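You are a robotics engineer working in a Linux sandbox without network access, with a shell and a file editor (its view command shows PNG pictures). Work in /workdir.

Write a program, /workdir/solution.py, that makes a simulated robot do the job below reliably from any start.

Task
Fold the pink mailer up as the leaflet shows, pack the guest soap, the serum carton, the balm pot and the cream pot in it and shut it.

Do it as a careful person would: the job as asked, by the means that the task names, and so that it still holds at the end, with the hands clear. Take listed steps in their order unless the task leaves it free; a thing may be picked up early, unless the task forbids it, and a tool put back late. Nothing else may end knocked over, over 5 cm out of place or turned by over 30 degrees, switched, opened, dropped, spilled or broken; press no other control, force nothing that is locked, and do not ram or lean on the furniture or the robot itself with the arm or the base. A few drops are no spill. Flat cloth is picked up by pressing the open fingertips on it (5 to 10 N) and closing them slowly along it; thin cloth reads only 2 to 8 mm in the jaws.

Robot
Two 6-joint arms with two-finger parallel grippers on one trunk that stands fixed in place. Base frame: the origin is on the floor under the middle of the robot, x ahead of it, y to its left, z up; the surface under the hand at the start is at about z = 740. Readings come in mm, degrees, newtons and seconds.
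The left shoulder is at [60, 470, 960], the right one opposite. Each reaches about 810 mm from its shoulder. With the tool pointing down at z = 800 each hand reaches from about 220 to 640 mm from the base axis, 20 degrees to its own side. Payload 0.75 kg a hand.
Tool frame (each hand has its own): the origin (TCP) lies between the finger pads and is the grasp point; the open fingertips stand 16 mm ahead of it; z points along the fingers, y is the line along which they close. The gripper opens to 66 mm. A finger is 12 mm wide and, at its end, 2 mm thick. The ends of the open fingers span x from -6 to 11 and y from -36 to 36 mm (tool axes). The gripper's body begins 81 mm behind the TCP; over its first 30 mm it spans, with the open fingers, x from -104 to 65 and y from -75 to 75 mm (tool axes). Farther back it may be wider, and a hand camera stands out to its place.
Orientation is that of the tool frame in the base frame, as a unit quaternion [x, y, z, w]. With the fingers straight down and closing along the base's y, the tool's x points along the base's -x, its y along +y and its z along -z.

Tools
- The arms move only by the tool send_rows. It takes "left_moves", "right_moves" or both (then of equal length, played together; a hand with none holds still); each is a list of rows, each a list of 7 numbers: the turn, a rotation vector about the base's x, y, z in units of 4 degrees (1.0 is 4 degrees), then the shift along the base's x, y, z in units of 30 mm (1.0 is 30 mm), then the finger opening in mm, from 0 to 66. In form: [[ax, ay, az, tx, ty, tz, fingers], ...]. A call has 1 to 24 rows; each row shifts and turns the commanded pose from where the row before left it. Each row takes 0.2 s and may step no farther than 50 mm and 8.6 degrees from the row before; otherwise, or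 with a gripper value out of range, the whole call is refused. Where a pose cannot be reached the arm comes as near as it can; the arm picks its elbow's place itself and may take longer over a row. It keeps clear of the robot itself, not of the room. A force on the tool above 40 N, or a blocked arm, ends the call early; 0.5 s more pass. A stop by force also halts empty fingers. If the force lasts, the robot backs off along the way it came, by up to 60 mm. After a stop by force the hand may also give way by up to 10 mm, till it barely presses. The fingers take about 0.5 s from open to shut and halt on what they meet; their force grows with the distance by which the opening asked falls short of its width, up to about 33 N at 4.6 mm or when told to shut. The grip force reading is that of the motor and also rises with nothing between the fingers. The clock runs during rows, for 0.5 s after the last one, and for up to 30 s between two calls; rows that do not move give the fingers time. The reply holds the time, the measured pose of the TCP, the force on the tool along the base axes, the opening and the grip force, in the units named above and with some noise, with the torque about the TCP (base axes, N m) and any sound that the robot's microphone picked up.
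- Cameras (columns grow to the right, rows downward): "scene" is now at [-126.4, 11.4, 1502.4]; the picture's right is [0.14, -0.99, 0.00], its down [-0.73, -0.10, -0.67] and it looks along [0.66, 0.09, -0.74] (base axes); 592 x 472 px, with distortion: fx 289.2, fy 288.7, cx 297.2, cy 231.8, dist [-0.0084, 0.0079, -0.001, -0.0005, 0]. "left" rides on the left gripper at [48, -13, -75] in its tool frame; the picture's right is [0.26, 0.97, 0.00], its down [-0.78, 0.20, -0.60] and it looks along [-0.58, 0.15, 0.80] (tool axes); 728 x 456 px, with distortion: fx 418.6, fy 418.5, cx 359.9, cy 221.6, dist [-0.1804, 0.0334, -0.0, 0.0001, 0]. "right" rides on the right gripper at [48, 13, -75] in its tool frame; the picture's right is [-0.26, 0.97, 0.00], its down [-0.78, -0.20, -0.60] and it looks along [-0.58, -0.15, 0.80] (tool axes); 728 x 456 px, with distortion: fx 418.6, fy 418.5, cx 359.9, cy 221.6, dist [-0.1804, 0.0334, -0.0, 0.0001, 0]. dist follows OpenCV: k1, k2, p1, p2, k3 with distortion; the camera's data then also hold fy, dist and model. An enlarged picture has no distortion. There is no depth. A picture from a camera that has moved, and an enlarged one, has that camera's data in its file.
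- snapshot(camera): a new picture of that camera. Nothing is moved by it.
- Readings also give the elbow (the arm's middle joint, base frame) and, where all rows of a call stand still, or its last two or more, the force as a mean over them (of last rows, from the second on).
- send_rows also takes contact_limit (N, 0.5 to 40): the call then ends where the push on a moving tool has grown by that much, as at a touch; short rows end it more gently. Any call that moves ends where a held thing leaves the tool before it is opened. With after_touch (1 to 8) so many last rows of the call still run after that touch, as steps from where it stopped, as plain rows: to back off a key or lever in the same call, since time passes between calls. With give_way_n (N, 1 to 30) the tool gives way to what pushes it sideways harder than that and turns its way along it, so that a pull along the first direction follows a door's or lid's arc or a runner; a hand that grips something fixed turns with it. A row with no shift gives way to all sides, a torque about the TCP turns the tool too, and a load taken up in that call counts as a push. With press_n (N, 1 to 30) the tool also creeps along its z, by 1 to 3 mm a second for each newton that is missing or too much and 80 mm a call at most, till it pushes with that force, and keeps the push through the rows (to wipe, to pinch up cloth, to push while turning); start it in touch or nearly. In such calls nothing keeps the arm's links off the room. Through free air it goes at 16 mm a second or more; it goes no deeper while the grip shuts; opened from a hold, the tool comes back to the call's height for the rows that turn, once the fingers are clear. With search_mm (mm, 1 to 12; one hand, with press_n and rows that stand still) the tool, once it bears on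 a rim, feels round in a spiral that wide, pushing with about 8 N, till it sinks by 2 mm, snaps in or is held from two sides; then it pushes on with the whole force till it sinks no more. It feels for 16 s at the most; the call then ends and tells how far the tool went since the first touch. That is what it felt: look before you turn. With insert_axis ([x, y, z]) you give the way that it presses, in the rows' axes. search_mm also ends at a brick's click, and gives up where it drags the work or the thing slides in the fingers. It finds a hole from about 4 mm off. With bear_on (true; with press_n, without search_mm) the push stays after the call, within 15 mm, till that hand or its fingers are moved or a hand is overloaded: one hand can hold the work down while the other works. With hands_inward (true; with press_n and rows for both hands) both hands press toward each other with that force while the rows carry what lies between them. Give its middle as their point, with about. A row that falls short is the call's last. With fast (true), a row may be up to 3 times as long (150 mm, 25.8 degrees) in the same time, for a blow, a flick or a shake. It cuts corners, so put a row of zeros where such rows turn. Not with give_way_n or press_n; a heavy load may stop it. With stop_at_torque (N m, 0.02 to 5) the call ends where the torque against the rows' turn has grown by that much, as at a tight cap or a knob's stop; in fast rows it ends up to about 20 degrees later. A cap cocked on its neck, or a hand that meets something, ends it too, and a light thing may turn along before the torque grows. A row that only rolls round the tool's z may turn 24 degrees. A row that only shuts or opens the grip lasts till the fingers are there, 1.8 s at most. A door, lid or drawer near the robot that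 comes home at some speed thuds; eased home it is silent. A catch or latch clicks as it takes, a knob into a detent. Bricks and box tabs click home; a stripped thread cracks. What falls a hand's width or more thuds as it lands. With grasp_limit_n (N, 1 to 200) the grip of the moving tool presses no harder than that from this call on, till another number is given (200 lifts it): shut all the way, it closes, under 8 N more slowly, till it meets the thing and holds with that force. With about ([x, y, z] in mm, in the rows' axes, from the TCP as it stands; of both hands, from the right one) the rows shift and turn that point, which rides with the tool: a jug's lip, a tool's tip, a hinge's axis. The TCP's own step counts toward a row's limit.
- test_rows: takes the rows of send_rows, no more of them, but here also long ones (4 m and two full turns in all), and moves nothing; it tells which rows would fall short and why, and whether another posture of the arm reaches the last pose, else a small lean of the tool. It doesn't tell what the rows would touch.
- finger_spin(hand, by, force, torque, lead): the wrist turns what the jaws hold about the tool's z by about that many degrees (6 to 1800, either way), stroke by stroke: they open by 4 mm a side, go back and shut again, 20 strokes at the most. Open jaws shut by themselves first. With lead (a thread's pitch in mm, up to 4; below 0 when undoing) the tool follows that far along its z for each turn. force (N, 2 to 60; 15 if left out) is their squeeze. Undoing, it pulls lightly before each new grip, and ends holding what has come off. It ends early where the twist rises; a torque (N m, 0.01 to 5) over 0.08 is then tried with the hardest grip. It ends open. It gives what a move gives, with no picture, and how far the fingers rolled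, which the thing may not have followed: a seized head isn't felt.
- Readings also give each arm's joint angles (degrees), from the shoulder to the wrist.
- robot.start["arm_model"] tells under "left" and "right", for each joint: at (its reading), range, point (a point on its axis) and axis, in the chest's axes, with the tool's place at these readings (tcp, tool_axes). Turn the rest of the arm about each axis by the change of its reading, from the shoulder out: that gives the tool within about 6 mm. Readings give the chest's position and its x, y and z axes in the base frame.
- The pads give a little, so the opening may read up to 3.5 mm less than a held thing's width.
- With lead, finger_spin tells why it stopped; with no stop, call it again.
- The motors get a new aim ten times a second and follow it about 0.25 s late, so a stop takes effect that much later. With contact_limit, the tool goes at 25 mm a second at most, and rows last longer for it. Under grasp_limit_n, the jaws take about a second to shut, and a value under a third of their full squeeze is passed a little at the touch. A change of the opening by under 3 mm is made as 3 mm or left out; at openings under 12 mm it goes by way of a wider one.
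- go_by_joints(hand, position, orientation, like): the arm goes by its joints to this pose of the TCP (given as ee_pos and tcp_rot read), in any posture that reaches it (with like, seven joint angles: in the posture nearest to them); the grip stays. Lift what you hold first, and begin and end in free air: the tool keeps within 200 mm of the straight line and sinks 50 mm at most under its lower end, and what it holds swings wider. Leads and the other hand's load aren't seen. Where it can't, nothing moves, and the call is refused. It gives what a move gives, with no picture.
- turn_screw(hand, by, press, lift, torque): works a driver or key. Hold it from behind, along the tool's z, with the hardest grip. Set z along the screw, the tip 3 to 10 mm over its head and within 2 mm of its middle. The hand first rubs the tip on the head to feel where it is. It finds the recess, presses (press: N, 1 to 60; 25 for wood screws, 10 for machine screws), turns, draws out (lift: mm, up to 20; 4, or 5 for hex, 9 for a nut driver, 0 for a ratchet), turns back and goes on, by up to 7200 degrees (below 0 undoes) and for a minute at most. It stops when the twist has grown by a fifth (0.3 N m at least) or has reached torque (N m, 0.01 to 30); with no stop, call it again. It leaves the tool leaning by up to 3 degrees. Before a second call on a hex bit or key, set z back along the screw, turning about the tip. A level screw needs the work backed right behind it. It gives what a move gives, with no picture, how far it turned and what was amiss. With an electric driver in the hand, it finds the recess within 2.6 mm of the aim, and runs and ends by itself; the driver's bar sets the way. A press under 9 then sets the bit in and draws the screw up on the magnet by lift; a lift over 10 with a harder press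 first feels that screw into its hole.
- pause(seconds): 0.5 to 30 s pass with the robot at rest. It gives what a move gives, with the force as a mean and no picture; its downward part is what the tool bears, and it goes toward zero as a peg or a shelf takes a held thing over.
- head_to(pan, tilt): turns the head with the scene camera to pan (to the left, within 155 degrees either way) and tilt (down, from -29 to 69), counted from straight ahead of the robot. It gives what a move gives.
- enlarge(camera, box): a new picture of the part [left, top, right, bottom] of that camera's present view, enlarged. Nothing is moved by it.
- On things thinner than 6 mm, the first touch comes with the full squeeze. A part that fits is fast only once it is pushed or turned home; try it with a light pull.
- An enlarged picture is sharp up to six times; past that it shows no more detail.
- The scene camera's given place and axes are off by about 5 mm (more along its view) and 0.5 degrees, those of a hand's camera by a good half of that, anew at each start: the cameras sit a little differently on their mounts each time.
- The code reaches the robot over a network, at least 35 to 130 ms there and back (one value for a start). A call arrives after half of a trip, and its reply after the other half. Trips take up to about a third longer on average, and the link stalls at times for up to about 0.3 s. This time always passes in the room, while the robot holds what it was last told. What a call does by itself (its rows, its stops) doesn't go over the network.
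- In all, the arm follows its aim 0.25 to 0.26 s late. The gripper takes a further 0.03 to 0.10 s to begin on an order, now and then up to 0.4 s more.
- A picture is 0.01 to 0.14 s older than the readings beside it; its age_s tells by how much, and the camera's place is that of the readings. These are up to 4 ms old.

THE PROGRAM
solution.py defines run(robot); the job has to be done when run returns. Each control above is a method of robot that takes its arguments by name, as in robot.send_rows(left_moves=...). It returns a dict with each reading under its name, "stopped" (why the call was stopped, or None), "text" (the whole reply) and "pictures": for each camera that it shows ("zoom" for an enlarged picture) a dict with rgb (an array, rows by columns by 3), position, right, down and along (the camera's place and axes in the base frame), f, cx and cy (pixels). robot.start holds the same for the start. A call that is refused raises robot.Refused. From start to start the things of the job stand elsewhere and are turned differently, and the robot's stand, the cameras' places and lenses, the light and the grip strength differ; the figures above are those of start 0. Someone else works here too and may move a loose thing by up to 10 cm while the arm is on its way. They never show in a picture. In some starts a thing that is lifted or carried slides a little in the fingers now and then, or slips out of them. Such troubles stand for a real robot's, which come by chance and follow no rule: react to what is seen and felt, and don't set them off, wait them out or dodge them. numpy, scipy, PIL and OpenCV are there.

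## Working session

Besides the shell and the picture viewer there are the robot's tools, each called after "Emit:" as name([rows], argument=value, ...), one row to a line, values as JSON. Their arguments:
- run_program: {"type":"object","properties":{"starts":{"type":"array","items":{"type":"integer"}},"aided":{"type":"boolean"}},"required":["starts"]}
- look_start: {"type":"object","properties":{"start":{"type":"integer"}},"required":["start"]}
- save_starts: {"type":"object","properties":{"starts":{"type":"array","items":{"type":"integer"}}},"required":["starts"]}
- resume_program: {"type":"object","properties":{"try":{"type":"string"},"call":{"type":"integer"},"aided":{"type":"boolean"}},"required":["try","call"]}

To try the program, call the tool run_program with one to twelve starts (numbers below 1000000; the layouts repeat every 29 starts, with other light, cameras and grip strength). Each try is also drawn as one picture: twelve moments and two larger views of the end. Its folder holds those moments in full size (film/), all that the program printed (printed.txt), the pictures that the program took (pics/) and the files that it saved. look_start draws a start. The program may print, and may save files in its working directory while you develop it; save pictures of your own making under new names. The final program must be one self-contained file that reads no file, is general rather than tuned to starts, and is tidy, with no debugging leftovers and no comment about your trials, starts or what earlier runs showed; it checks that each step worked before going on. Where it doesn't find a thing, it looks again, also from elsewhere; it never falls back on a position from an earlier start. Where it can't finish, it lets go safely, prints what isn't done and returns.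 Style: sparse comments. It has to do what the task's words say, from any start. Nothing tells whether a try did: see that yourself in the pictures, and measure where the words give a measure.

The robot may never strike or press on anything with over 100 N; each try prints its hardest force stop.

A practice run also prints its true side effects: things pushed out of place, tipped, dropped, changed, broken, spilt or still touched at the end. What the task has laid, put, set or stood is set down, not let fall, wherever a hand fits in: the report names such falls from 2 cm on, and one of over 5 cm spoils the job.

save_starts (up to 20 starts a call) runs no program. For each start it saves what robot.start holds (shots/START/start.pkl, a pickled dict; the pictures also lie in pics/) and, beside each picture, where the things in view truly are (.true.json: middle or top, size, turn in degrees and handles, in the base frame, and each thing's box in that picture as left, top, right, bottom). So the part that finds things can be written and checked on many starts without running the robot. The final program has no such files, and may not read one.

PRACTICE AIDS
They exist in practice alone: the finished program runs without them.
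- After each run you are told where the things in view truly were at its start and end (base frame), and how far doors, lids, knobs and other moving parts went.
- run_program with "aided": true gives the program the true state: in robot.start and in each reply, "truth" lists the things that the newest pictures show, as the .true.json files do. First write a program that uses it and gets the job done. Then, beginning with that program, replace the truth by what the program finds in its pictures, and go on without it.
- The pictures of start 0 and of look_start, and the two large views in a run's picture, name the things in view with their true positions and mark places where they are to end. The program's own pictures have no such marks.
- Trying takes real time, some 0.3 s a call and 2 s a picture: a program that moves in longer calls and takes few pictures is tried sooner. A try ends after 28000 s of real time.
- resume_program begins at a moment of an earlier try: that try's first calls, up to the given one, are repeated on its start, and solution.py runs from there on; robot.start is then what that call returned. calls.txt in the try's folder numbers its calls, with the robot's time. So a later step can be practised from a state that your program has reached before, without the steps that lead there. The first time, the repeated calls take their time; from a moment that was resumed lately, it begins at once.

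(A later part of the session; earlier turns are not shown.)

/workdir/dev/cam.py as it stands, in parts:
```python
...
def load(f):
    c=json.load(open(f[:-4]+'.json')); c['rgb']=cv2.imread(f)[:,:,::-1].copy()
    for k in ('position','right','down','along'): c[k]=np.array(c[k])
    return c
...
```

```bash
cd /workdir
cd dev; cat > a_geo.py <<'E'
import numpy as np
import cv2
from scipy.optimize import least_squares
from scipy.spatial.transform import Rotation

TABLE = 740.0
SIDE = {'left': 1, 'right': -1}
DOWN = np.array([[-1., 0, 0], [0, 1, 0], [0, 0, -1]])
UP = np.array([0., 0, 1])


class Failed(Exception):
    pass


def vec(*v):
    return np.array(v, float)


def unit(v):
    return np.asarray(v, float) / np.linalg.norm(v)


def sind(a):
    return np.sin(np.radians(a))


def cosd(a):
    return np.cos(np.radians(a))


def atand(y, x):
    return np.degrees(np.arctan2(y, x))


def wrap(a, period=360):
    return (a + period / 2) % period - period / 2


def rv(v):
    return cv2.Rodrigues(np.radians(np.asarray(v, float)))[0]


def logr(R):
    return np.degrees(Rotation.from_matrix(R).as_rotvec())


def rx(a):
    c, s = cosd(a), sind(a)
    return np.array([[1, 0, 0], [0, c, -s], [0, s, c]])


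def ry(a):
    c, s = cosd(a), sind(a)
    return np.array([[c, 0, s], [0, 1, 0], [-s, 0, c]])


def rz(a):
    c, s = cosd(a), sind(a)
    return np.array([[c, -s, 0], [s, c, 0], [0, 0, 1]])


def aim(z, y):
    """Tool axes with the fingers along z, closing as nearly along y as they can."""
    z = unit(z)
    y = unit(np.asarray(y, float) - z * np.dot(y, z))
    return np.stack([np.cross(y, z), y, z], 1)


# ---------------------------------------------------------------- kinematics

LIMITS = np.array([[-175, 175], [-104, 70], [2, 178], [-175, 175], [-105, 126], [-175, 175]], float)
UPPER, FORE, HAND, CRANK = 305.85, 300.0, 199.7, 11.227


def shoulder(side):
    return vec(60, 470 * SIDE[side], 960)


def chain(side, q):
    """TCP, tool axes, and a point and the direction of each joint's axis."""
    S, R1 = shoulder(side), rz(q[0])
    R2 = R1 @ ry(q[1])
    R3 = R2 @ ry(q[2])
    R4 = R3 @ rz(q[3])
    R = R4 @ ry(q[4]) @ rz(q[5])
    E = S + R2 @ vec(59.55, 0, 300)
    W = E + FORE * R3[:, 2]
    return (W + HAND * R[:, 2], R, np.array([S, S, E, W, W, W]),
            np.array([UP, R1[:, 1], R1[:, 1], R3[:, 2], R4[:, 1], R[:, 2]]))


def fk(side, q):
    return chain(side, q)[:2]


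def postures(side, p, R):
    W = p - HAND * R[:, 2] - shoulder(side)
    d = np.linalg.norm(W)
    if not 60 < d < UPPER + FORE - 1:
        return []
    q1 = atand(W[1], W[0])
    lift = np.degrees(np.arccos((UPPER ** 2 + d * d - FORE ** 2) / (2 * UPPER * d)))
    q2 = atand(np.hypot(W[0], W[1]), W[2]) - lift - CRANK
    q3 = np.degrees(np.arccos((d * d - UPPER ** 2 - FORE ** 2) / (2 * UPPER * FORE))) + CRANK
    M = (rz(q1) @ ry(q2 + q3)).T @ R
    q5 = np.degrees(np.arccos(np.clip(M[2, 2], -1, 1)))
    return [vec(q1, q2, q3, atand(s * M[1, 2], s * M[0, 2]), s * q5, atand(s * M[2, 1], -s * M[2, 0]))
            for s in (1, -1)]


def slack(q):
    return np.minimum(q - LIMITS[:, 0], LIMITS[:, 1] - q).min()


def ik(side, p, R, like=None):
    found = postures(side, p, R)
    if not found:
        return None
    if like is None:
        return found[0]
    return min((like + wrap(q - like) for q in found), key=lambda q: np.abs(q - like).sum())


def gravity(side, q):
    p, R, P, A = chain(side, q)
    S, E, W = P[0], P[2], P[3]
    centres = np.array([S + .68 * (E - S), E + .35 * (W - E), E + .83 * (W - E), W + 45 * R[:, 2],
                        p + R @ vec(-22, 0, -105)])
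    carried = np.triu(np.ones((6, 6)))[:, 1:] * vec(.83, .30, .37, .12, .59)
    arm = carried @ centres - carried.sum(1)[:, None] * P
    return 9.81e-3 * (A[:, 1] * arm[:, 0] - A[:, 0] * arm[:, 1])
E
cat > b_motion.py <<'E'


# ---------------------------------------------------------------- motion

STIFFNESS = vec(1.3, 4.6, 3.96, 1.2, 1.7, 1e3)
PLAY = vec(.24, .62, .42, .1, .12, .3)
SAG = vec(0, -.16, -.18, -.6, -.5, 0)


class Pose:
    """A true pose of the TCP, the finger opening and the force that the tool is to exert."""

    def __init__(self, p, R, gap=0.0, force=(0, 0, 0)):
        self.p, self.R, self.gap, self.force = np.array(p, float), R, gap, np.array(force, float)

    def but(self, shift=(0, 0, 0), gap=None, force=None):
        return Pose(self.p + shift, self.R, self.gap if gap is None else gap,
                    self.force if force is None else force)

    def toward(self, other, t):
        return Pose(self.p + t * (other.p - self.p), rv(t * logr(other.R @ self.R.T)) @ self.R,
                    self.gap + t * (other.gap - self.gap), self.force + t * (other.force - self.force))


class Arm:
    """Turns true poses into rows, allowing for the joints' offsets, sag, play and give."""

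    def __init__(self, side, reply):
        self.side = side
        self.offset, self.mount = np.zeros(6), np.zeros(6)
        self.play, self.sag, self.rests = PLAY.copy(), SAG.copy(), []
        self.read(reply)
        self.resync()

    def read(self, reply):
        s = self.side
        self.read_pose = (vec(*reply[s + '_ee_pos']), Rotation.from_quat(reply[s + '_tcp_rot']).as_matrix())
        q = np.delete(reply[s + '_joint angles'], 2) * vec(-SIDE[s], 1, 1, -SIDE[s], 1, -SIDE[s])
        fine = ik(s, *self.read_pose, like=q)
        self.q = fine if fine is not None and np.abs(fine - q).max() < 1 else q
        self.gap = reply[s + '_finger_gap']
        self.felt = vec(*reply[s + '_ft_force'])

    def resync(self, command=None):
        self.command = command or self.read_pose
        self.goal = Pose(*self.pose(), gap=float(np.clip(self.gap, 0, 66)))
        self.want, self.target = self.q.copy(), self.q.copy()
        self.way, self.run, self.bias = np.zeros(6), np.zeros(6), np.zeros(6)

    def pose(self):
        return fk(self.side, self.q + self.offset)

    def miss(self):
        return self.pose()[0] - self.goal.p

    def row(self, goal):
        q = ik(self.side, goal.p, goal.R, like=self.target + self.offset)
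        if q is None or slack(q - self.offset) < 0:
            raise Failed('the %s arm cannot reach %s' % (self.side, goal.p.round()))
        _, _, P, A = chain(self.side, q)
        self.target = q - self.offset
        want = self.target + np.cross(A, goal.p - P) @ goal.force / 1000 / STIFFNESS + self.bias
        step, self.want = want - self.want, want
        self.way = np.clip(self.way + step / .08, -1, 1)
        self.run = np.clip(np.where(step * self.run < 0, 0, self.run) + step, -9, 9)
        p, R = fk(self.side, want + self.sag * gravity(self.side, q) + self.play * self.way)
        shift, turn = p - self.command[0], logr(R @ self.command[1].T)
        part = min(1, 49 / (np.linalg.norm(shift) + 1e-9), 8.5 / (np.linalg.norm(turn) + 1e-9))
        self.command = (self.command[0] + part * shift, rv(part * turn) @ self.command[1])
        self.goal = goal
        return [*(part * turn / 4), *(part * shift / 30), float(np.clip(goal.gap, 0, 66))]

    def learn(self):
        """Refits sag and play from where the joints came to rest in free air."""
        aimed = ik(self.side, *self.command, like=self.q)
        self.rests.append((gravity(self.side, self.q), np.sign(self.run), np.abs(self.run) > 1, aimed - self.q))
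        G, way, moved, lag = (np.array(x) for x in zip(*self.rests[-60:]))
        for j in range(6):
            m = moved[:, j]
            A = np.vstack([np.c_[G[m, j], way[m, j]], np.diag([3 if j < 3 else .5, 1.2])])
            b = np.r_[lag[m, j], A[-2, 0] * SAG[j], A[-1, 1] * PLAY[j]]
            self.sag[j], self.play[j] = np.linalg.lstsq(A, b, rcond=None)[0]


class Body:
    def __init__(self, robot):
        self.robot = robot
        self.reply = robot.start
        self.arms = {s: Arm(s, robot.start) for s in SIDE}

    def call(self, name, **args):
        reply = getattr(self.robot, name)(**args)
        if 'left_ee_pos' in reply:
            self.reply = reply
            for arm in self.arms.values():
                arm.read(reply)
        return reply

    def look(self, camera, box=None):
        if box is None:
            return self.call('snapshot', camera=camera)['pictures'][camera]
        return self.call('enlarge', camera=camera, box=[int(b) for b in box])['pictures']['zoom']

    def play(self, tracks, **options):
        """Sends dense poses, one to a row."""
        count = max(len(t) for t in tracks.values())
        for first in range(0, count, 24):
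            rows = {s + '_moves': [self.arms[s].row(t[min(i, len(t) - 1)])
                                   for i in range(first, min(count, first + 24))] for s, t in tracks.items()}
            reply = self.call('send_rows', **rows, **options)
            if reply['stopped'] or 'out of reach' in reply['text']:
                for s in tracks:
                    self.arms[s].resync()
                raise Failed(reply['stopped'] or [l for l in reply['text'].split('\n') if 'out of reach' in l][0])

    def go(self, paths, step=25, turn=6, rest=0, **options):
        """Straight lines through the poses; the hands keep time with each other."""
        paths = {s: [self.arms[s].goal] + (p if isinstance(p, list) else [p]) for s, p in paths.items()}
        tracks = {s: [] for s in paths}
        for i in range(1, max(len(p) for p in paths.values())):
            legs = {s: (p[min(i - 1, len(p) - 1)], p[min(i, len(p) - 1)]) for s, p in paths.items()}
            n = max(max(1, np.linalg.norm(b.p - a.p) / step, np.linalg.norm(logr(b.R @ a.R.T)) / turn,
                        np.linalg.norm(b.force - a.force) / 5) for a, b in legs.values())
            n = int(np.ceil(n - 1e-6))
            for s, (a, b) in legs.items():
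                tracks[s] += [a.toward(b, (k + 1) / n) for k in range(n)]
        self.play({s: t + t[-1:] * rest for s, t in tracks.items()}, **options)

    def swing(self, goals):
        """Joint by joint through free air."""
        ends = {s: (self.arms[s].target + self.arms[s].offset, ik(s, g.p, g.R)) for s, g in goals.items()}
        if any(b is None for a, b in ends.values()):
            raise Failed('a place is out of reach')
        n = 1
        while True:
            tracks = {s: [Pose(*fk(s, a + (b - a) * k / n), goals[s].gap) for k in range(n + 1)]
                      for s, (a, b) in ends.items()}
            if all(np.linalg.norm(v.p - u.p) < 36 and np.linalg.norm(logr(v.R @ u.R.T)) < 7.5
                   for t in tracks.values() for u, v in zip(t, t[1:])):
                break
            n += 1 + n // 8
        for s in goals:
            self.arms[s].bias[:] = 0
        self.play({s: t[1:] + t[-1:] for s, t in tracks.items()})
        for s in goals:
            self.arms[s].learn()

    def settle(self, *sides, within=1.2, tries=4):
        """Trims out what the hands still miss in free air."""
        for _ in range(tries):
            off = [self.arms[s] for s in sides if np.linalg.norm(self.arms[s].miss()) > within]
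            if not off:
                break
            for arm in off:
                lag = arm.target - arm.q
                arm.bias += np.where(np.abs(lag) > .05, .9 * lag, 0)
            self.play({arm.side: [arm.goal] * 2 for arm in off})

    def home(self, side, pose):
        """Goes there by an absolute command, so that the commanded pose is known from now on."""
        self.call('go_by_joints', hand=side, position=pose.p.tolist(),
                  orientation=Rotation.from_matrix(pose.R).as_quat().tolist())
        self.arms[side].resync((pose.p, pose.R))
E
cat > c_vis.py <<'E'


# ---------------------------------------------------------------- seeing

CARD = 2.8
BLANK_EDGES = [
    [(0, -103.3), (5.5, -104.8), (9.5, -108.8), (11, -114.3), (90, -114.3), (90.3, -112.2), (117.7, -110.5),
     (142.5, -96.6), (142.5, -63.8), (138.8, -60.1)],
    [(152.1, -53.9), (214.4, -50.6), (214.4, -41)], [(214.4, -18.5), (214.4, 18.5)],
    [(214.4, 41), (214.4, 50.6), (152.1, 53.9)],
    [(138.8, 60.1), (142.5, 63.8), (142.5, 96.6), (117.7, 110.5), (90.3, 112.2)],
    [(90.2, 119), (98.5, 122.9), (107, 129.5), (115, 138.4), (123, 149.7), (131, 163.5), (131, 200.1),
     (82.7, 217.2), (82.5, 223.9), (77.4, 224), (77.4, 254), (75.7, 262.3), (70.6, 269.7), (64, 274),
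     (55.5, 275.8), (0, 275.8)],
    [(84.5, 17.7), (84.5, 41.7)], [(89.4, 41.7), (89.4, 17.7)],
    [(84.5, -41.7), (84.5, -17.7)], [(89.4, -17.7), (89.4, -41.7)]]


def blank_outline(step=4):
    points, normals = [], []
    for line in BLANK_EDGES:
        for a, b in zip(np.array(line, float), np.array(line[1:], float)):
            length = np.linalg.norm(b - a)
            if length < 6:
                continue
            n, d = int(max(1, (length - 3) // step)), (b - a) / length
            for t in (np.arange(n) + .5) / n:
                p = a + d * (1.5 + t * (length - 3))
                for s in (1, -1):
                    points.append([s * p[0], p[1], CARD])
                    normals.append([s * d[1], -d[0], 0])
    return np.array(points), np.array(normals)


def sample(image, uv):
    u = uv.reshape(len(uv), -1, 2).astype(np.float32)
    got = cv2.remap(image, u[..., 0], u[..., 1], cv2.INTER_LINEAR, borderMode=cv2.BORDER_REPLICATE)
    return got.reshape(uv.shape[:-1] + image.shape[2:])


class View:
    """A picture with its lens and the pose of its camera."""

    def __init__(self, picture):
        self.rgb = np.asarray(picture['rgb'])
        self.size = vec(*self.rgb.shape[1::-1])
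        self.focal = vec(picture['f'], picture.get('fy', picture['f']))
        self.centre = vec(picture['cx'], picture['cy'])
        self.dist = None if picture.get('dist') is None else np.array(picture['dist'], float)
        self.t = vec(*picture['position'])
        self.R = Rotation.from_matrix(np.stack([picture[k] for k in ('right', 'down', 'along')], 1)).as_matrix()
        self.given = (self.t, self.R)

    def project(self, P, t=None, R=None):
        V = (P - (self.t if t is None else t)) @ (self.R if R is None else R)
        xy = V[..., :2] / np.maximum(V[..., 2:], 5)
        if self.dist is not None:
            k1, k2, p1, p2, k3 = self.dist
            x, y = xy[..., 0], xy[..., 1]
            r = np.minimum(x * x + y * y, 2.5)
            s = 1 + r * (k1 + r * (k2 + r * k3))
            xy = np.stack([x * s + 2 * p1 * x * y + p2 * (r + 2 * x * x),
                           y * s + p1 * (r + 2 * y * y) + 2 * p2 * x * y], -1)
        return self.centre + self.focal * xy

    def inside(self, uv, margin=4):
        return np.all((uv > margin) & (uv < self.size - 1 - margin), -1)

    def box(self, P, radius):
        """The part of the picture that shows a ball round P."""
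        half = min(radius * self.focal[0] / ((P - self.t) @ self.R[:, 2]), self.size[1] / 2) * self.size / self.size[1]
        low = np.clip(self.project(P) - half, 0, self.size - 2 * half)
        return [*low, *(low + 2 * half)]


def pink_and_blue(rgb):
    r, g, b = np.moveaxis(cv2.GaussianBlur(rgb.astype(np.float32), (0, 0), .8), 2, 0)
    pink = (r - g > .045 * r) & (b - g > .015 * r) & (r > .82 * b) & (r > 90) & (g > .55 * r)
    blue = (b - r > .17 * b) & (g > r) & (b > g) & (b > 80)
    return pink, blue


def fit_blank(view, t, R):
    """The camera's pose in the frame of the flat blank, from a guess of it."""
    P, N = blank_outline()
    slot = (np.abs(P[:, 0]) < 90) & (np.abs(P[:, 1]) < 45)
    pink, blue = pink_and_blue(view.rgb)
    kind = cv2.GaussianBlur(pink.astype(np.float32) - blue, (0, 0), 1)
    red = view.rgb[..., 0].astype(np.float32)

    def pixels(x, Q):
        return view.project(Q, t + x[3:], R @ rv(x[:3]))

    x = np.zeros(6)
    for reach in (70, 45, 25, 14, 8, 4, 3, 3):
        uv = pixels(x, P)
        n = (pixels(x, P + np.cross(UP, N) * .5) - uv)[:, ::-1] * [1, -1]
        n /= np.linalg.norm(n, axis=1)[:, None] + 1e-9
        n *= np.sign(((pixels(x, P + N * .5) - uv) * n).sum(1))[:, None]
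        if reach > 4:
            s = np.arange(-reach - 4, reach + 5.)
            v = sample(kind, uv[:, None] + s[:, None] * n[:, None])
            g, s = v[:, :-8] - v[:, 8:], s[4:-4]
            g = (g > 1.3) * (g - .3 * np.abs(s) / reach)
            w = (g > 0) & (np.abs(s - s[g.argmax(1), None]) < 5)
            ok = (g.max(1) > 0) & ~slot
        else:
            s = np.arange(-reach, reach + .01, .25)
            v = sample(red, uv[:, None] + s[:, None] * n[:, None])
            g, s = v[:, :-4] - v[:, 4:], s[2:-2]
            w = np.maximum(g - .6 * g.max(1)[:, None], 0) * (np.abs(s - s[g.argmax(1), None]) < 1.7)
            beyond = np.where(slot, sample(red, uv + 7 * n) > 70, sample(kind, uv + 7 * n) < -.3)
            ok = (g.max(1) > 6) & (sample(kind, uv - 3 * n) > .5) & beyond
        ok &= view.inside(uv)
        if ok.sum() < 30:
            return None
        edge = (uv + ((w * s).sum(1) / (w.sum(1) + 1e-6))[:, None] * n)[ok]
        prior = vec(.1, .1, .1, .03, .03, .03) * (reach if reach > 4 else .3)
        fit = least_squares(lambda y: np.r_[((pixels(y, P[ok]) - edge) * n[ok]).sum(1), y * prior], x,
                            loss='cauchy', f_scale=max(.4, reach / 6), max_nfev=12)
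        x = fit.x
    good = (np.abs(fit.fun[:-6]) < .8).sum()
    if good < 70 or good < .7 * ok.sum():
        return None
    return t + x[3:], R @ rv(x[:3]), fit.jac.T @ fit.jac
E
cat > d_cal.py <<'E'


def hand_camera(side, q, offset, mount, given):
    """True pose of a hand's camera from its given pose."""
    (p0, R0), (p1, R1) = fk(side, q), fk(side, q + offset)
    turn = R1 @ R0.T
    return p1 + turn @ (given[0] - p0) + R1 @ mount[:3], turn @ given[1] @ rv(mount[3:])


def fit_arms(shots, guess):
    """Joint offsets and camera mounts of both arms and the blank's x, y and yaw, from views of the blank."""
    spread = np.tile(vec(1.5, .3, .4, 3, 1.5, 3, 3, 3, 3, .3, .3, .3), 2)
    first = {'left': 0, 'right': 12}

    def misfit(x):
        origin, M = vec(x[24], x[25], TABLE), rz(x[26])
        out = [x[:24] / spread]
        for side, q, given, (t, R, weight) in shots:
            k = first[side]
            tc, Rc = hand_camera(side, q, x[k:k + 6], x[k + 6:k + 12], given)
            out.append(weight @ np.r_[logr(R.T @ M.T @ Rc), (tc - origin) @ M - t])
        return np.concatenate(out)

    floor = np.diag(vec(.06, .06, .06, .35, .35, .35) ** 2)
    shots = [(s, q, g, (t, R, np.linalg.cholesky(np.linalg.inv(.25 * np.linalg.inv(info) + floor)).T))
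             for s, q, g, (t, R, info) in shots]
    fit = least_squares(misfit, np.r_[np.zeros(24), guess], loss='soft_l1', f_scale=2)
    return {s: fit.x[k:k + 12] for s, k in first.items()}, fit.x[24:], np.sqrt(np.mean(fit.fun[24:] ** 2))


HAND_POINTS = np.array([[0, 35, 16], [0, -35, 16], [-110, 22, -90], [-110, -22, -90], [-85, 0, -135], [66, 13, -85],
                        [66, -13, -85], [20, 75, -75], [-20, 75, -75], [20, -75, -75], [-20, -75, -75],
                        [0, 30, -200], [0, -30, -200]], float)
PARK = {s: Pose(vec(330, 450 * k, 1060), DOWN, 66) for s, k in SIDE.items()}


def survey_poses(side, place):
    """Varied postures whose camera shows the blank."""
    M, origin, k = rz(place[2]), vec(place[0], place[1], TABLE), SIDE[side]
    eye, sight = vec(49, -13 * k, -75), unit([-.45, .13 * k, .9])
    rng, found = np.random.default_rng(0), []
    for _ in range(6000):
        R = rz(rng.uniform(-180, 180)) @ ry(rng.uniform(0, 55)) @ rz(rng.uniform(-180, 180)) @ DOWN
        if (R @ sight)[2] > -.7:
            continue
        p = origin + M @ vec(0, 35, 0) - R @ (sight * rng.uniform(280, 350) + eye)
        q, B = ik(side, p, R), p + HAND_POINTS @ R.T
        if q is None or slack(q) < 12 or q[4] < 25 or abs(q[3]) > 70 or abs(q[5]) > 130 or B[:, 2].min() < 860:
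            continue
        if np.any((B[:, 0] < 220) & (B[:, 2] < 900)) or np.any((B[:, 0] > 430) & (B[:, 1] > 20) & (B[:, 2] < 1050)):
            continue
        found.append((q, Pose(p, R, 66)))
        if len(found) == 150:
            break
    Q = np.array([q for q, _ in found]) * vec(1, 1, 1, 1.5, 1.5, .7)
    chosen = [int(np.linalg.norm(Q - Q.mean(0), axis=1).argmin())]
    while len(chosen) < min(6, len(found)):
        chosen.append(int(np.linalg.norm(Q[:, None] - Q[chosen], axis=2).min(1).argmax()))
    return [found[i][1] for i in sorted(chosen, key=lambda i: Q[i, 5] * k)]


def calibrate(body, place):
    shots = []
    for side, arm in body.arms.items():
        for pose in survey_poses(side, place):
            body.swing({side: pose})
            view = View(body.look(side))
            M, origin = rz(place[2]), vec(place[0], place[1], TABLE)
            fit = fit_blank(view, (view.t - origin) @ M, M.T @ view.R)
            if fit is not None:
                shots.append((side, arm.q.copy(), view.given, fit))
        body.go({side: arm.goal.but(UP * 50)})
        body.swing({side: PARK[side]})
    errors, place, rms = fit_arms(shots, place)
    for side, arm in body.arms.items():
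        arm.offset, arm.mount = errors[side][:6], errors[side][6:]
        arm.goal = Pose(*fk(side, arm.target + arm.offset), 66)
    note('cal', len(shots), rms, errors, place, [(a.play, a.sag) for a in body.arms.values()])
    return place
E
cat > z_dev.py <<'E'

import pickle, os, glob
np.set_printoptions(precision=2, suppress=True, linewidth=170)
_out=open('out.txt','a')
def note(*a): print(*a,file=_out,flush=True)
_call=Body.call; CALLS=[0]; LOG=[]
def _logged(self,name,**k):
    r=_call(self,name,**k); CALLS[0]+=1; return r
Body.call=_logged
def checkpoint(body,tag,**extra):
    pickle.dump(dict(arms={s:a.__dict__ for s,a in body.arms.items()},calls=CALLS[0],**extra),open(f'ck_{tag}.pkl','wb')); note('== checkpoint',tag,'call',CALLS[0])
def restore(robot,run,tag):
    d=pickle.load(open(glob.glob(f'/workdir/runs/{run}*/ck_{tag}.pkl')[0],'rb'))
    body=Body.__new__(Body); body.robot=robot; body.reply=robot.start; body.arms={}
    for s,v in d['arms'].items():
        a=Arm.__new__(Arm); a.__dict__.update(v); body.arms[s]=a
    CALLS[0]=d['calls']; return body,d
def thing(r,name):
    for t in r.get('truth') or []:
        if t['name']==name: return t
def angles(r):
    o=[f"{t['name'][12:].replace('left ','L').replace('right ','R').replace(' wall','').replace(' ','')}={t['now']:.0f}" for t in r.get('truth') or [] if 'now' in t and abs(t['now'])>=0.5]
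    m=thing(r,'pink mailer')
    return ' '.join(o)+(f" | {m['centre']} {m['yaw']} t{m['tilt']}" if m else '')
SC=[]
def peek(body,place,tag,radius=150,at=(0,0,30)):
    if not SC: SC.append(View(body.look('scene')))
    r=body.call('enlarge',camera='scene',box=[int(v) for v in SC[0].box(vec(place[0],place[1],TABLE)+rz(place[2])@vec(*at),radius)])
    M=rz(place[2])
    note(CALLS[0],tag,angles(r),*[f"{s[0]}: miss{(a.miss()@M).round(1)} F{(a.felt@M).round(0)} g{a.gap:.0f}" for s,a in body.arms.items() if a.pose()[0][2]<980])
    im=r['pictures']['zoom']['rgb'][:,:,::-1].copy(); os.makedirs('v',exist_ok=True); cv2.imwrite(f'v/{CALLS[0]:03d}_{tag.replace(" ","_")}.png',im)
    return r
def begin(robot):
    body=Body(robot); m=thing(robot.start,'pink mailer')
    for s in SIDE: body.home(s,PARK[s])
    place=calibrate(body,vec(m['centre'][0],m['centre'][1],m['yaw']))
    checkpoint(body,'cal',place=place); return body,place
E
cat > mk.sh <<'E'
#!/bin/bash
cd /workdir/dev; cat [a-y]_*.py z_dev.py $1 > ../solution.py; python3 -m py_compile ../solution.py
E
chmod +x mk.sh; cat > o.sh <<'E'
#!/bin/bash
d=$(ls -d /workdir/runs/* | tail -1); echo $d; cut -c1-${1:-260} $d/out.txt; tail -n 4 $d/printed.txt | cut -c1-300
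E
chmod +x o.sh
cat > e6.py <<'E'
def run(robot):
    body,place=begin(robot)
    M=rz(place[2]); O=vec(place[0],place[1],TABLE)
    def at(p,R,gap=0,force=(0,0,0),f=0):
        return Pose(O+M@(vec(*p)-R@vec(0,f*(gap/2+.5),16.5)),M@R,gap,M@vec(*force))
    Rl=aim([.5,.15,-1],[0,1,0])
    if abs(ik('left',at([-60,20,60],Rl).p,M@Rl)[5])>110: Rl=Rl@rz(180)
    body.swing({'left':at([-60,20,150],Rl)}); body.go({'left':at([-60,20,15],Rl)}); peek(body,place,'hover'); body.settle('left')
    note(body.arms['left'].miss())
    body.go({'left':[at([-60,20,2.8],Rl),at([-60,20,2.8],Rl,force=(0,0,-12))]},step=5)
    R=aim([0,sind(18),-cosd(18)],[0,1,0]); f=-1
    if abs(ik('right',at([50,-130,60],R).p,M@R)[5])>110: R=R@rz(180); f=1
    body.swing({'right':at([55,-125,150],R,50,f=f)}); body.go({'right':at([55,-125,12],R,50,f=f)}); body.settle('right'); peek(body,place,'ready')
    body.go({'right':[at([55,-125,1.5],R,50,f=f),at([55,-125,1.5],R,50,(0,0,-2),f=f)]},step=4); peek(body,place,'down')
    checkpoint(body,'down',place=place)
    def arc(a,r=58,F=4): 
        d=vec(0,-cosd(a),sind(a)); return at(vec(55,-56.5,1.4)+r*d,R,50,-F*d,f=f)
    body.go({'right':[at([55,-114.5,1.5],R,50,(0,0,-2),f=f),at([55,-114.5,1.5],R,50,(0,4,-2),f=f)]},step=3); peek(body,place,'push')
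    for A in ([0,3,6,9],[13,17,21,25],[30,35,40,45]):
        body.go({'right':[arc(a) for a in A]},step=3); peek(body,place,f'arc {A[-1]}')
    for A in (60,90,120,150):
        body.go({'right':[arc(a,45,0) for a in (A-15,A) if a>45]},step=5); peek(body,place,f'fold {A}')
        body.go({'right':[arc(a,45,0) for a in range(A-15,max(A-76,14),-15)]},step=8); peek(body,place,f'back {A}')
        body.go({'right':[arc(a,45,0) for a in range(max(A-75,15),A+1,15)]},step=8)
    body.go({'right':body.arms['right'].goal.but(UP*100)}); peek(body,place,'off'); body.call('pause',seconds=20); peek(body,place,'later')
E
./mk.sh e6.py
```

```text
(no output)
```

Emit:
run_program(starts=[18], aided=true)

```text
start 18: the program crashed; ended at 62 s after 30 calls; force stops 0; side effects: none; picture: runs/008_start18/film.png
truly, at the start (base frame, mm): pink mailer middle [367.0, -97.0, 741.0], turned -98.0 degrees; guest soap middle [462.0, 315.0, 758.0], turned 133.0 degrees; pink mailer inside top [371.0, -97.0, 743.0], turned -98.0 degrees; serum carton middle [331.0, 322.0, 759.0], turned 124.0 degrees; balm pot middle [402.0, 386.0, 757.0], turned 139.0 degrees; cream pot middle [389.0, 253.0, 759.0], turned 117.0 degrees; sample board middle [396.0, 320.0, 744.0], turned 129.0 degrees; pink mailer left front ear middle [298.0, 28.0, 741.0], turned to -0.0 degrees (shut 90.0, open 0.0); mailer leaflet middle [650.0, 275.0, 873.0], turned -90.0 degrees; pink mailer front wall middle [282.0, -86.0, 741.0], turned to 0.0 degrees (shut 90.0, open 0.0); pink mailer left outer wall middle [383.0, 25.0, 741.0], turned to -0.0 degrees (shut 90.0, open 0.0); pink mailer left wall top middle [387.0, 57.0, 741.0], turned to 0.0 degrees (shut 90.0, open 0.0); pink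 mailer left inner wall middle [391.0, 88.0, 741.0], turned to 0.0 degrees (shut 90.0, open 0.0); pink mailer left back ear middle [465.0, 6.0, 741.0], turned to 0.0 degrees (shut 90.0, open 0.0); pink mailer right front ear middle [268.0, -200.0, 741.0], turned to -0.0 degrees (shut 90.0, open 0.0); pink mailer back wall middle [452.0, -108.0, 741.0], turned to -0.0 degrees (shut 90.0, open 0.0)
truly, at the end (base frame, mm): pink mailer middle [367.0, -97.0, 741.0], turned -98.0 degrees; guest soap middle [462.0, 315.0, 758.0], turned 133.0 degrees; pink mailer inside top [371.0, -97.0, 743.0], turned -98.0 degrees; serum carton middle [331.0, 322.0, 759.0], turned 124.0 degrees; balm pot middle [402.0, 386.0, 757.0], turned 139.0 degrees; cream pot middle [389.0, 253.0, 759.0], turned 117.0 degrees; pink mailer lid middle [535.0, -119.0, 741.0], turned to -0.0 degrees (shut 90.0, open 0.0); pink mailer back wall middle [452.0, -108.0, 741.0], turned to -0.0 degrees (shut 90.0, open 0.0); pink mailer right lid wing middle [522.0, -222.0, 741.0], turned to 0.0 degrees (shut 90.0, open 0.0); pink mailer right back ear middle [435.0, -222.0, 741.0], turned to 0.0 degrees (shut 90.0, open 0.0); pink mailer tuck flap middle [614.0, -130.0, 741.0], turned to -0.0 degrees (shut 90.0, open 0.0); pink mailer left lid wing middle [549.0, -17.0, 741.0], turned to 0.0 degrees (shut 90.0, open 0.0); pink mailer left back ear middle [465.0, 6.0, 741.0], turned to 0.0 degrees (shut 90.0, open 0.0); pink mailer right outer wall middle [351.0, -218.0, 741.0], turned to -0.0 degrees (shut 90.0, open 0.0); pink mailer right wall top middle [347.0, -250.0, 741.0], turned to 0.0 degrees (shut 90.0, open 0.0); pink mailer left outer wall middle [383.0, 25.0, 741.0], turned to -0.0 degrees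 (shut 90.0, open 0.0)
truly, parts that move: pink mailer left front ear turns from 90 (shut) to 0 (open) degrees: -0 at the start, -0 to -0 on the way, -0 at the end; pink mailer front wall turns from 90 (shut) to 0 (open) degrees: 0 at the start, 0 to 0 on the way, 0 at the end; pink mailer left outer wall turns from 90 (shut) to 0 (open) degrees: -0 at the start, -0 to -0 on the way, -0 at the end; pink mailer left wall top turns from 90 (shut) to 0 (open) degrees: 0 at the start, 0 to 0 on the way, 0 at the end; pink mailer left inner wall turns from 90 (shut) to 0 (open) degrees: 0 at the start, 0 to 0 on the way, 0 at the end; pink mailer left back ear turns from 90 (shut) to 0 (open) degrees: 0 at the start, 0 to 0 on the way, 0 at the end; pink mailer right front ear turns from 90 (shut) to 0 (open) degrees: -0 at the start, -0 to -0 on the way, -0 at the end; pink mailer back wall turns from 90 (shut) to 0 (open) degrees: -0 at the start, -0 to -0 on the way, -0 at the end
Traceback (most recent call last):
  File "solution.py", line 538, in run
    body,place=begin(robot)
               ~~~~~^^^^^^^
  File "solution.py", line 535, in begin
    place=calibrate(body,vec(m['centre'][0],m['centre'][1],m['yaw']))
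  File "solution.py", line 492, in calibrate
    body.go({side: arm.goal.but(UP * 50)})
    ~~~~~~~^^^^^^^^^^^^^^^^^^^^^^^^^^^^^^^
  File "solution.py", line 259, in go
    self.play({s: t + t[-1:] * rest for s, t in tracks.items()}, **options)
    ~~~~~~~~~^^^^^^^^^^^^^^^^^^^^^^^^^^^^^^^^^^^^^^^^^^^^^^^^^^^^^^^^^^^^^^
  File "solution.py", line 240, in play
    rows = {s + '_moves': [self.arms[s].row(t[min(i, len(t) - 1)])
                           ~~~~~~~~~~~~~~~~^^^^^^^^^^^^^^^^^^^^^^^
  File "solution.py", line 191, in row
    raise Failed('the %s arm cannot reach %s' % (self.side, goal.p.round()))
<run_path>.Failed: the right arm cannot reach [ 502. -145.  985.]
```

```bash
cd /workdir; dev/o.sh 700
```

```text
/workdir/runs/008_start18
                           ~~~~~~~~~~~~~~~~^^^^^^^^^^^^^^^^^^^^^^^
  File "solution.py", line 191, in row
    raise Failed('the %s arm cannot reach %s' % (self.side, goal.p.round()))
<run_path>.Failed: the right arm cannot reach [ 502. -145.  985.]
```

```bash
cd /workdir/dev; sed -i '/body.go({side: arm.goal.but(UP \* 50)})/d' d_cal.py; ./mk.sh e6.py
```

```text
(no output)
```

Emit:
run_program(starts=[18], aided=true)

```text
start 18: the program crashed; ended at 66 s after 30 calls; force stops 0; side effects: none; picture: runs/009_start18/film.png
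truly, at the start (base frame, mm): pink mailer middle [367.0, -97.0, 741.0], turned -98.0 degrees; guest soap middle [462.0, 315.0, 758.0], turned 133.0 degrees; pink mailer inside top [371.0, -97.0, 743.0], turned -98.0 degrees; serum carton middle [331.0, 322.0, 759.0], turned 124.0 degrees; balm pot middle [402.0, 386.0, 757.0], turned 139.0 degrees; cream pot middle [389.0, 253.0, 759.0], turned 117.0 degrees; sample board middle [396.0, 320.0, 744.0], turned 129.0 degrees; pink mailer left front ear middle [298.0, 28.0, 741.0], turned to -0.0 degrees (shut 90.0, open 0.0); mailer leaflet middle [650.0, 275.0, 873.0], turned -90.0 degrees; pink mailer front wall middle [282.0, -86.0, 741.0], turned to 0.0 degrees (shut 90.0, open 0.0); pink mailer left outer wall middle [383.0, 25.0, 741.0], turned to -0.0 degrees (shut 90.0, open 0.0); pink mailer left wall top middle [387.0, 57.0, 741.0], turned to 0.0 degrees (shut 90.0, open 0.0); pink mailer left inner wall middle [391.0, 88.0, 741.0], turned to 0.0 degrees (shut 90.0, open 0.0); pink mailer left back ear middle [465.0, 6.0, 741.0], turned to 0.0 degrees (shut 90.0, open 0.0); pink mailer right front ear middle [268.0, -200.0, 741.0], turned to -0.0 degrees (shut 90.0, open 0.0); pink mailer back wall middle [452.0, -108.0, 741.0], turned to -0.0 degrees (shut 90.0, open 0.0)
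truly, at the end (base frame, mm): pink mailer middle [367.0, -97.0, 741.0], turned -98.0 degrees; guest soap middle [462.0, 315.0, 758.0], turned 133.0 degrees; pink mailer inside top [371.0, -97.0, 743.0], turned -98.0 degrees; serum carton middle [331.0, 322.0, 759.0], turned 124.0 degrees; balm pot middle [402.0, 386.0, 757.0], turned 139.0 degrees; cream pot middle [389.0, 253.0, 759.0], turned 117.0 degrees; orange cloth middle [344.0, -573.0, 765.0], its own corners [[430.0, -548.0, 745.0], [412.0, -618.0, 745.0], [378.0, -615.0, 750.0], [283.0, -490.0, 745.0]], 26% lying open; cloth tray middle [360.0, -575.0, 752.0], turned -90.0 degrees; sample board middle [396.0, 320.0, 744.0], turned 129.0 degrees; pink mailer right inner wall middle [343.0, -282.0, 741.0], turned to 0.0 degrees (shut 90.0, open 0.0); pink mailer right wall top middle [347.0, -250.0, 741.0], turned to 0.0 degrees (shut 90.0, open 0.0); pink mailer right outer wall middle [351.0, -218.0, 741.0], turned to -0.0 degrees (shut 90.0, open 0.0); pink mailer right back ear middle [435.0, -222.0, 741.0], turned to 0.0 degrees (shut 90.0, open 0.0); pink mailer right front ear middle [268.0, -200.0, 741.0], turned to -0.0 degrees (shut 90.0, open 0.0); mailer leaflet middle [650.0, 275.0, 873.0], turned -90.0 degrees; pink mailer right lid wing middle [522.0, -222.0, 741.0], turned to 0.0 degrees (shut 90.0, open 0.0)
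truly, parts that move: pink mailer left front ear turns from 90 (shut) to 0 (open) degrees: -0 at the start, -0 to -0 on the way, -0 at the end; pink mailer front wall turns from 90 (shut) to 0 (open) degrees: 0 at the start, 0 to 0 on the way, 0 at the end; pink mailer left outer wall turns from 90 (shut) to 0 (open) degrees: -0 at the start, -0 to -0 on the way, -0 at the end; pink mailer left wall top turns from 90 (shut) to 0 (open) degrees: 0 at the start, 0 to 0 on the way, 0 at the end; pink mailer left inner wall turns from 90 (shut) to 0 (open) degrees: 0 at the start, 0 to 0 on the way, 0 at the end; pink mailer left back ear turns from 90 (shut) to 0 (open) degrees: 0 at the start, 0 to 0 on the way, 0 at the end; pink mailer right front ear turns from 90 (shut) to 0 (open) degrees: -0 at the start, -0 to -0 on the way, -0 at the end; pink mailer back wall turns from 90 (shut) to 0 (open) degrees: -0 at the start, -0 to -0 on the way, -0 at the end
Traceback (most recent call last):
  File "solution.py", line 537, in run
    body,place=begin(robot)
               ~~~~~^^^^^^^
  File "solution.py", line 535, in begin
    checkpoint(body,'cal',place=place); return body,place
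    ~~~~~~~~~~^^^^^^^^^^^^^^^^^^^^^^^^
  File "solution.py", line 509, in checkpoint
    pickle.dump(dict(arms={s:a.__dict__ for s,a in body.arms.items()},calls=CALLS[0],**extra),open(f'ck_{tag}.pkl','wb')); note('== checkpoint',tag,'call',CALLS[0])
    ~~~~~~~~~~~^^^^^^^^^^^^^^^^^^^^^^^^^^^^^^^^^^^^^^^^^^^^^^^^^^^^^^^^^^^^^^^^^^^^^^^^^^^^^^^^^^^^^^^^^^^^^^^^^^^^^^^^^^
_pickle.PicklingError: Can't pickle <class '<run_path>.Pose'>: import of module '<run_path>' failed
```

```bash
cd /workdir; dev/o.sh 700
```

```text
/workdir/runs/009_start18
cal 12 1.0136662919943962 {'left': array([ 0.34,  0.35,  0.1 ,  1.17,  0.86, -0.82, -0.83,  1.82,  0.49, -0.23,  0.27,  0.17]), 'right': array([ 0.77,  0.18, -0.31, -0.52, -1.26,  1.66, -2.97,  0.48,  2.1 ,  0.12, -0.02, -0.02])} [369.22 -93.4  -97.1 ] [(array([0.24, 0.66, 0.49, 0.07, 0.11, 0.16]), array([ 0.  , -0.15, -0.23, -0.73, -0.58,  0.09])), (array([0.04, 0.65, 0.83, 0.1 , 0.29, 0.55]), array([ 0.  , -0.1 , -0.28, -0.63, -0.65, -0.23]))]
  File "solution.py", line 509, in checkpoint
    pickle.dump(dict(arms={s:a.__dict__ for s,a in body.arms.items()},calls=CALLS[0],**extra),open(f'ck_{tag}.pkl','wb')); note('== checkpoint',tag,'call',CALLS[0])
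    ~~~~~~~~~~~^^^^^^^^^^^^^^^^^^^^^^^^^^^^^^^^^^^^^^^^^^^^^^^^^^^^^^^^^^^^^^^^^^^^^^^^^^^^^^^^^^^^^^^^^^^^^^^^^^^^^^^^^^
_pickle.PicklingError: Can't pickle <class '<run_path>.Pose'>: import of module '<run_path>' failed
```

```bash
cd /workdir/dev; cat > cal3.py <<'E'
import pickle
for f in ('a_geo','b_motion','c_vis','d_cal'): exec(open(f+'.py').read())
np.set_printoptions(precision=2,suppress=True,linewidth=170)
D=pickle.load(open('../tmp/cal.pkl','rb'))
for s in (2,5,9):
  S=[]
  for h in SIDE:
    for v in D[s,h]:
        r=v['r']; a=Arm(h,r); c=v['c']; Rc=Rotation.from_matrix(np.stack([c[k] for k in ('right','down','along')],1)).as_matrix()
        W=np.linalg.cholesky(np.linalg.inv(.25*np.linalg.inv(v['F']['info'])+np.diag(vec(.06,.06,.06,.35,.35,.35)**2))).T
        S.append((h,a.q,(c['position'],Rc),v['F']['t']+[0,0,CARD],v['F']['R'],W,gravity(h,a.q)))
  g=vec(v['o'][0],v['o'][1],atand(v['Rm'][1,0],v['Rm'][0,0]))
  for mode in (0,1,2,3):
    def mis(x):
        o=vec(x[24],x[25],TABLE);M=rz(x[26]); out=[x[:24]/np.tile(vec(1.5,.3,.4,3,1.5,3,3,3,3,.3,.3,.3),2),x[27:]/3]
        for h,q,gv,t,R,W,G in S:
            k=0 if h=='left' else 12; e=x[27+k:39+k]
            off=x[k:k+6].copy()
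            if mode==2: off+=e[3:9]*G*.1
            if mode==3: off+=e[3:9]*(q-[0,20,80,0,70,0])*.01
            tc,Rc=hand_camera(h,q,off,x[k+6:k+12],gv)
            if mode>=1: tc=tc+e[:3]
            out.append(W@np.r_[logr(R.T@M.T@Rc),(tc-o)@M-t])
        return np.concatenate(out)
    f=least_squares(mis,np.r_[np.zeros(24),g,np.zeros(24)])
    print(s,mode,'rms %.2f'%np.sqrt(np.mean(f.fun[48:]**2)),f.x[24:27]-g,f.x[27:36],f.x[39:48])
E
python3 cal3.py
```

```text
2 0 rms 0.77 [ 3.71 -0.69 -0.01] [ 0.  0. -0. -0. -0.  0.  0.  0. -0.] [ 0.  0. -0. -0. -0.  0.  0.  0. -0.]
2 1 rms 0.69 [ 4.23 -0.66 -0.02] [ 0.08 -1.22 -0.69 -0.   -0.   -0.   -0.    0.    0.  ] [-0.08  1.22 -0.48  0.    0.    0.    0.   -0.   -0.  ]
2 2 rms 0.66 [ 4.11 -0.81 -0.04] [ 0.08 -1.29 -0.4   0.    0.03 -0.34  1.7   1.14  0.19] [-0.08  1.29 -1.25  0.    0.11 -0.21 -1.76 -1.62  0.08]
2 3 rms 0.67 [ 4.08 -0.9  -0.04] [ 0.08 -1.37 -0.33  0.1  -0.01 -0.02 -0.15 -0.04 -0.02] [-0.08  1.37 -1.22  0.06  0.14  0.02  0.09  0.09  0.01]
5 0 rms 0.59 [2.   2.18 0.35] [ 0. -0.  0. -0. -0.  0. -0.  0. -0.] [-0.  0. -0.  0. -0.  0.  0.  0. -0.]
5 1 rms 0.58 [1.98 2.03 0.35] [-0.18  0.2   0.87  0.   -0.    0.    0.    0.   -0.  ] [ 0.18 -0.2  -0.56  0.   -0.    0.    0.    0.   -0.  ]
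5 2 rms 0.55 [1.73 1.77 0.33] [-0.19  0.08  0.75 -0.    0.03 -0.53 -0.54 -0.48  2.11] [ 0.19 -0.08 -1.22 -0.    0.16  0.72 -1.02 -1.29  0.51]
5 3 rms 0.52 [1.56 1.49 0.31] [-0.17 -0.03  0.65  0.21 -0.   -0.04  0.05 -0.08  0.04] [ 0.17  0.03 -1.84 -0.03  0.01 -0.17  0.11  0.01 -0.01]
9 0 rms 1.04 [-2.91  1.11  0.77] [-0.  0. -0. -0.  0.  0.  0. -0. -0.] [-0.  0. -0. -0.  0.  0.  0.  0. -0.]
9 1 rms 0.99 [-2.3   0.32  0.63] [ 0.88 -0.93  0.71 -0.    0.    0.    0.   -0.    0.  ] [-0.88  0.93 -0.26  0.    0.   -0.    0.    0.    0.  ]
9 2 rms 0.92 [-2.32  0.13  0.64] [ 0.88 -1.05  1.01 -0.   -0.04 -0.2   1.26 -0.3   1.16] [-0.88  1.05  0.27  0.    0.1  -0.15  4.11  0.57  0.25]
9 3 rms 0.90 [-2.32  0.2   0.64] [ 0.83 -1.13  0.33 -0.4  -0.18 -0.1  -0.06  0.12  0.  ] [-0.83  1.13  0.08 -0.07  0.09  0.02 -0.33  0.1   0.04]
```

```bash
cd /workdir/dev; python3 - <<'E'
s=open('z_dev.py').read()
s=s.replace("arms={s:a.__dict__ for s,a in body.arms.items()}","arms={s:{**a.__dict__,'goal':a.goal.__dict__} for s,a in body.arms.items()}")
s=s.replace("a.__dict__.update(v); body.arms[s]=a","a.__dict__.update(v); a.goal=Pose(**v['goal']); body.arms[s]=a")
open('z_dev.py','w').write(s)
E
./mk.sh e6.py
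```

```text
(no output)
```

Emit:
run_program(starts=[18], aided=true)

```text
start 18: the program crashed; ended at 85 s after 41 calls; force stops 0; side effects: gift box is still touched; picture: runs/010_start18/film.png
truly, at the start (base frame, mm): pink mailer middle [367.0, -97.0, 741.0], turned -98.0 degrees; guest soap middle [462.0, 315.0, 758.0], turned 133.0 degrees; pink mailer inside top [371.0, -97.0, 743.0], turned -98.0 degrees; serum carton middle [331.0, 322.0, 759.0], turned 124.0 degrees; balm pot middle [402.0, 386.0, 757.0], turned 139.0 degrees; cream pot middle [389.0, 253.0, 759.0], turned 117.0 degrees; sample board middle [396.0, 320.0, 744.0], turned 129.0 degrees; pink mailer left front ear middle [298.0, 28.0, 741.0], turned to -0.0 degrees (shut 90.0, open 0.0); mailer leaflet middle [650.0, 275.0, 873.0], turned -90.0 degrees; pink mailer front wall middle [282.0, -86.0, 741.0], turned to 0.0 degrees (shut 90.0, open 0.0); pink mailer left outer wall middle [383.0, 25.0, 741.0], turned to -0.0 degrees (shut 90.0, open 0.0); pink mailer left wall top middle [387.0, 57.0, 741.0], turned to 0.0 degrees (shut 90.0, open 0.0); pink mailer left inner wall middle [391.0, 88.0, 741.0], turned to 0.0 degrees (shut 90.0, open 0.0); pink mailer left back ear middle [465.0, 6.0, 741.0], turned to 0.0 degrees (shut 90.0, open 0.0); pink mailer right front ear middle [268.0, -200.0, 741.0], turned to -0.0 degrees (shut 90.0, open 0.0); pink mailer back wall middle [452.0, -108.0, 741.0], turned to -0.0 degrees (shut 90.0, open 0.0)
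truly, at the end (base frame, mm): pink mailer middle [367.0, -96.0, 741.0], turned -98.0 degrees; guest soap middle [462.0, 315.0, 758.0], turned 133.0 degrees; pink mailer inside top [371.0, -97.0, 743.0], turned -98.0 degrees; serum carton middle [331.0, 322.0, 759.0], turned 124.0 degrees; balm pot middle [402.0, 386.0, 757.0], turned 139.0 degrees; cream pot middle [389.0, 253.0, 759.0], turned 117.0 degrees; pink mailer left outer wall middle [383.0, 25.0, 742.0], turned to 0.0 degrees (shut 90.0, open 0.0); pink mailer front wall middle [282.0, -85.0, 742.0], turned to 0.0 degrees (shut 90.0, open 0.0); pink mailer right front ear middle [268.0, -199.0, 742.0], turned to 0.0 degrees (shut 90.0, open 0.0); pink mailer left back ear middle [465.0, 7.0, 742.0], turned to 0.0 degrees (shut 90.0, open 0.0); pink mailer left wall top middle [387.0, 57.0, 742.0], turned to -0.0 degrees (shut 90.0, open 0.0); pink mailer back wall middle [452.0, -107.0, 741.0], turned to 0.0 degrees (shut 90.0, open 0.0); pink mailer left front ear middle [298.0, 29.0, 742.0], turned to 0.0 degrees (shut 90.0, open 0.0); pink mailer left inner wall middle [391.0, 89.0, 742.0], turned to -0.0 degrees (shut 90.0, open 0.0); pink mailer right outer wall middle [351.0, -218.0, 742.0], turned to 0.0 degrees (shut 90.0, open 0.0); pink mailer left lid wing middle [549.0, -16.0, 742.0], turned to 0.0 degrees (shut 90.0, open 0.0)
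truly, parts that move: pink mailer left front ear turns from 90 (shut) to 0 (open) degrees: -0 at the start, -0 to -0 on the way, 0 at the end; pink mailer front wall turns from 90 (shut) to 0 (open) degrees: 0 at the start, 0 to 0 on the way, 0 at the end; pink mailer left outer wall turns from 90 (shut) to 0 (open) degrees: -0 at the start, -0 to -0 on the way, 0 at the end; pink mailer left wall top turns from 90 (shut) to 0 (open) degrees: 0 at the start, 0 to 0 on the way, -0 at the end; pink mailer left inner wall turns from 90 (shut) to 0 (open) degrees: 0 at the start, 0 to 0 on the way, -0 at the end; pink mailer left back ear turns from 90 (shut) to 0 (open) degrees: 0 at the start, 0 to 0 on the way, 0 at the end; pink mailer right front ear turns from 90 (shut) to 0 (open) degrees: -0 at the start, -0 to -0 on the way, 0 at the end; pink mailer back wall turns from 90 (shut) to 0 (open) degrees: -0 at the start, -0 to -0 on the way, 0 at the end
Traceback (most recent call last):
  File "solution.py", line 548, in run
    body.swing({'right':at([55,-125,150],R,50,f=f)}); body.go({'right':at([55,-125,12],R,50,f=f)}); body.settle('right'); peek(body,place,'ready')
                                                      ~~~~~~~^^^^^^^^^^^^^^^^^^^^^^^^^^^^^^^^^^^^^
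  File "solution.py", line 259, in go
    self.play({s: t + t[-1:] * rest for s, t in tracks.items()}, **options)
    ~~~~~~~~~^^^^^^^^^^^^^^^^^^^^^^^^^^^^^^^^^^^^^^^^^^^^^^^^^^^^^^^^^^^^^^
  File "solution.py", line 246, in play
    raise Failed(reply['stopped'] or [l for l in reply['text'].split('\n') if 'out of reach' in l][0])
<run_path>.Failed: right hand out of reach, approached as far as the arm can: row 6 (row 6: the arm would meet the robot's body; short by 16.0 mm and 0.0 degrees)
```

```bash
cd /workdir; dev/o.sh 300
```

```text
/workdir/runs/010_start18
cal 12 0.9897731633899565 {'left': array([ 0.34,  0.36,  0.07,  1.15,  0.88, -0.81, -0.89,  1.84,  0.57, -0.24,  0.27,  0.16]), 'right': array([ 0.76,  0.15, -0.28, -0.54, -1.26,  1.67, -2.99,  0.52,  2.03,  0.17, -0.01, -0.01])} [369.18 -93.51 -97.1 ] [(array([0.27, 0.76, 0.6 , 0.17, 0.2 , 0.1 ]), 
== checkpoint cal call 30
34 hover  | [367.0, -97.0, 741.0] -98.0 t0 l: miss[ 0.9 -2.8 -4.1] F[-1. -1.  0.] g0
[ 0.55 -0.73  2.  ]
    ~~~~~~~~~^^^^^^^^^^^^^^^^^^^^^^^^^^^^^^^^^^^^^^^^^^^^^^^^^^^^^^^^^^^^^^
  File "solution.py", line 246, in play
    raise Failed(reply['stopped'] or [l for l in reply['text'].split('\n') if 'out of reach' in l][0])
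<run_path>.Failed: right hand out of reach, approached as far as the arm can: row 6 (row 6: the arm would meet the robot's body; short by 16.0 mm and 0.0 degrees)
```

```bash
cd /workdir/dev; cat > e7.py <<'E'
import re
def run(robot):
    body,d=restore(robot,'010','cal'); place=d['place']
    a=body.arms['right']
    for name,R in (('cube',DOWN),('rail',rz(90)@DOWN),('d405',rz(170)@DOWN),('rail20',ry(-20)@rz(90)@DOWN),('cube30',ry(-30)@DOWN),('cube60',ry(-60)@DOWN)):
      res=[]
      for y in (-100,-330):
        for z in (757,780,800,820,850,880):
            p=vec(400,y,z); t=logr(R@a.command[1].T)
            rows=[[*(t/4),0,0,0,66],[0,0,0,*((p-a.command[0])/30),66]]+[[0,0,0,-12/30,0,0,66]]*22
            r=robot.test_rows(right_moves=[[float(v) for v in q] for q in rows])
            m=re.search(r'row (\d+): ([^;]*); short by ([\d.]+)',r['text'])
            if name=='cube' and z==757 and y==-100: note(r['text'])
            res.append(f"{z}:"+(f"{400-12*(int(m[1])-2)+float(m[3]):.0f}{'' if 'body' in m[2] else '?'}" if m else '-'))
      note(name,*res)
E
./mk.sh e7.py
```

```text
(no output)
```

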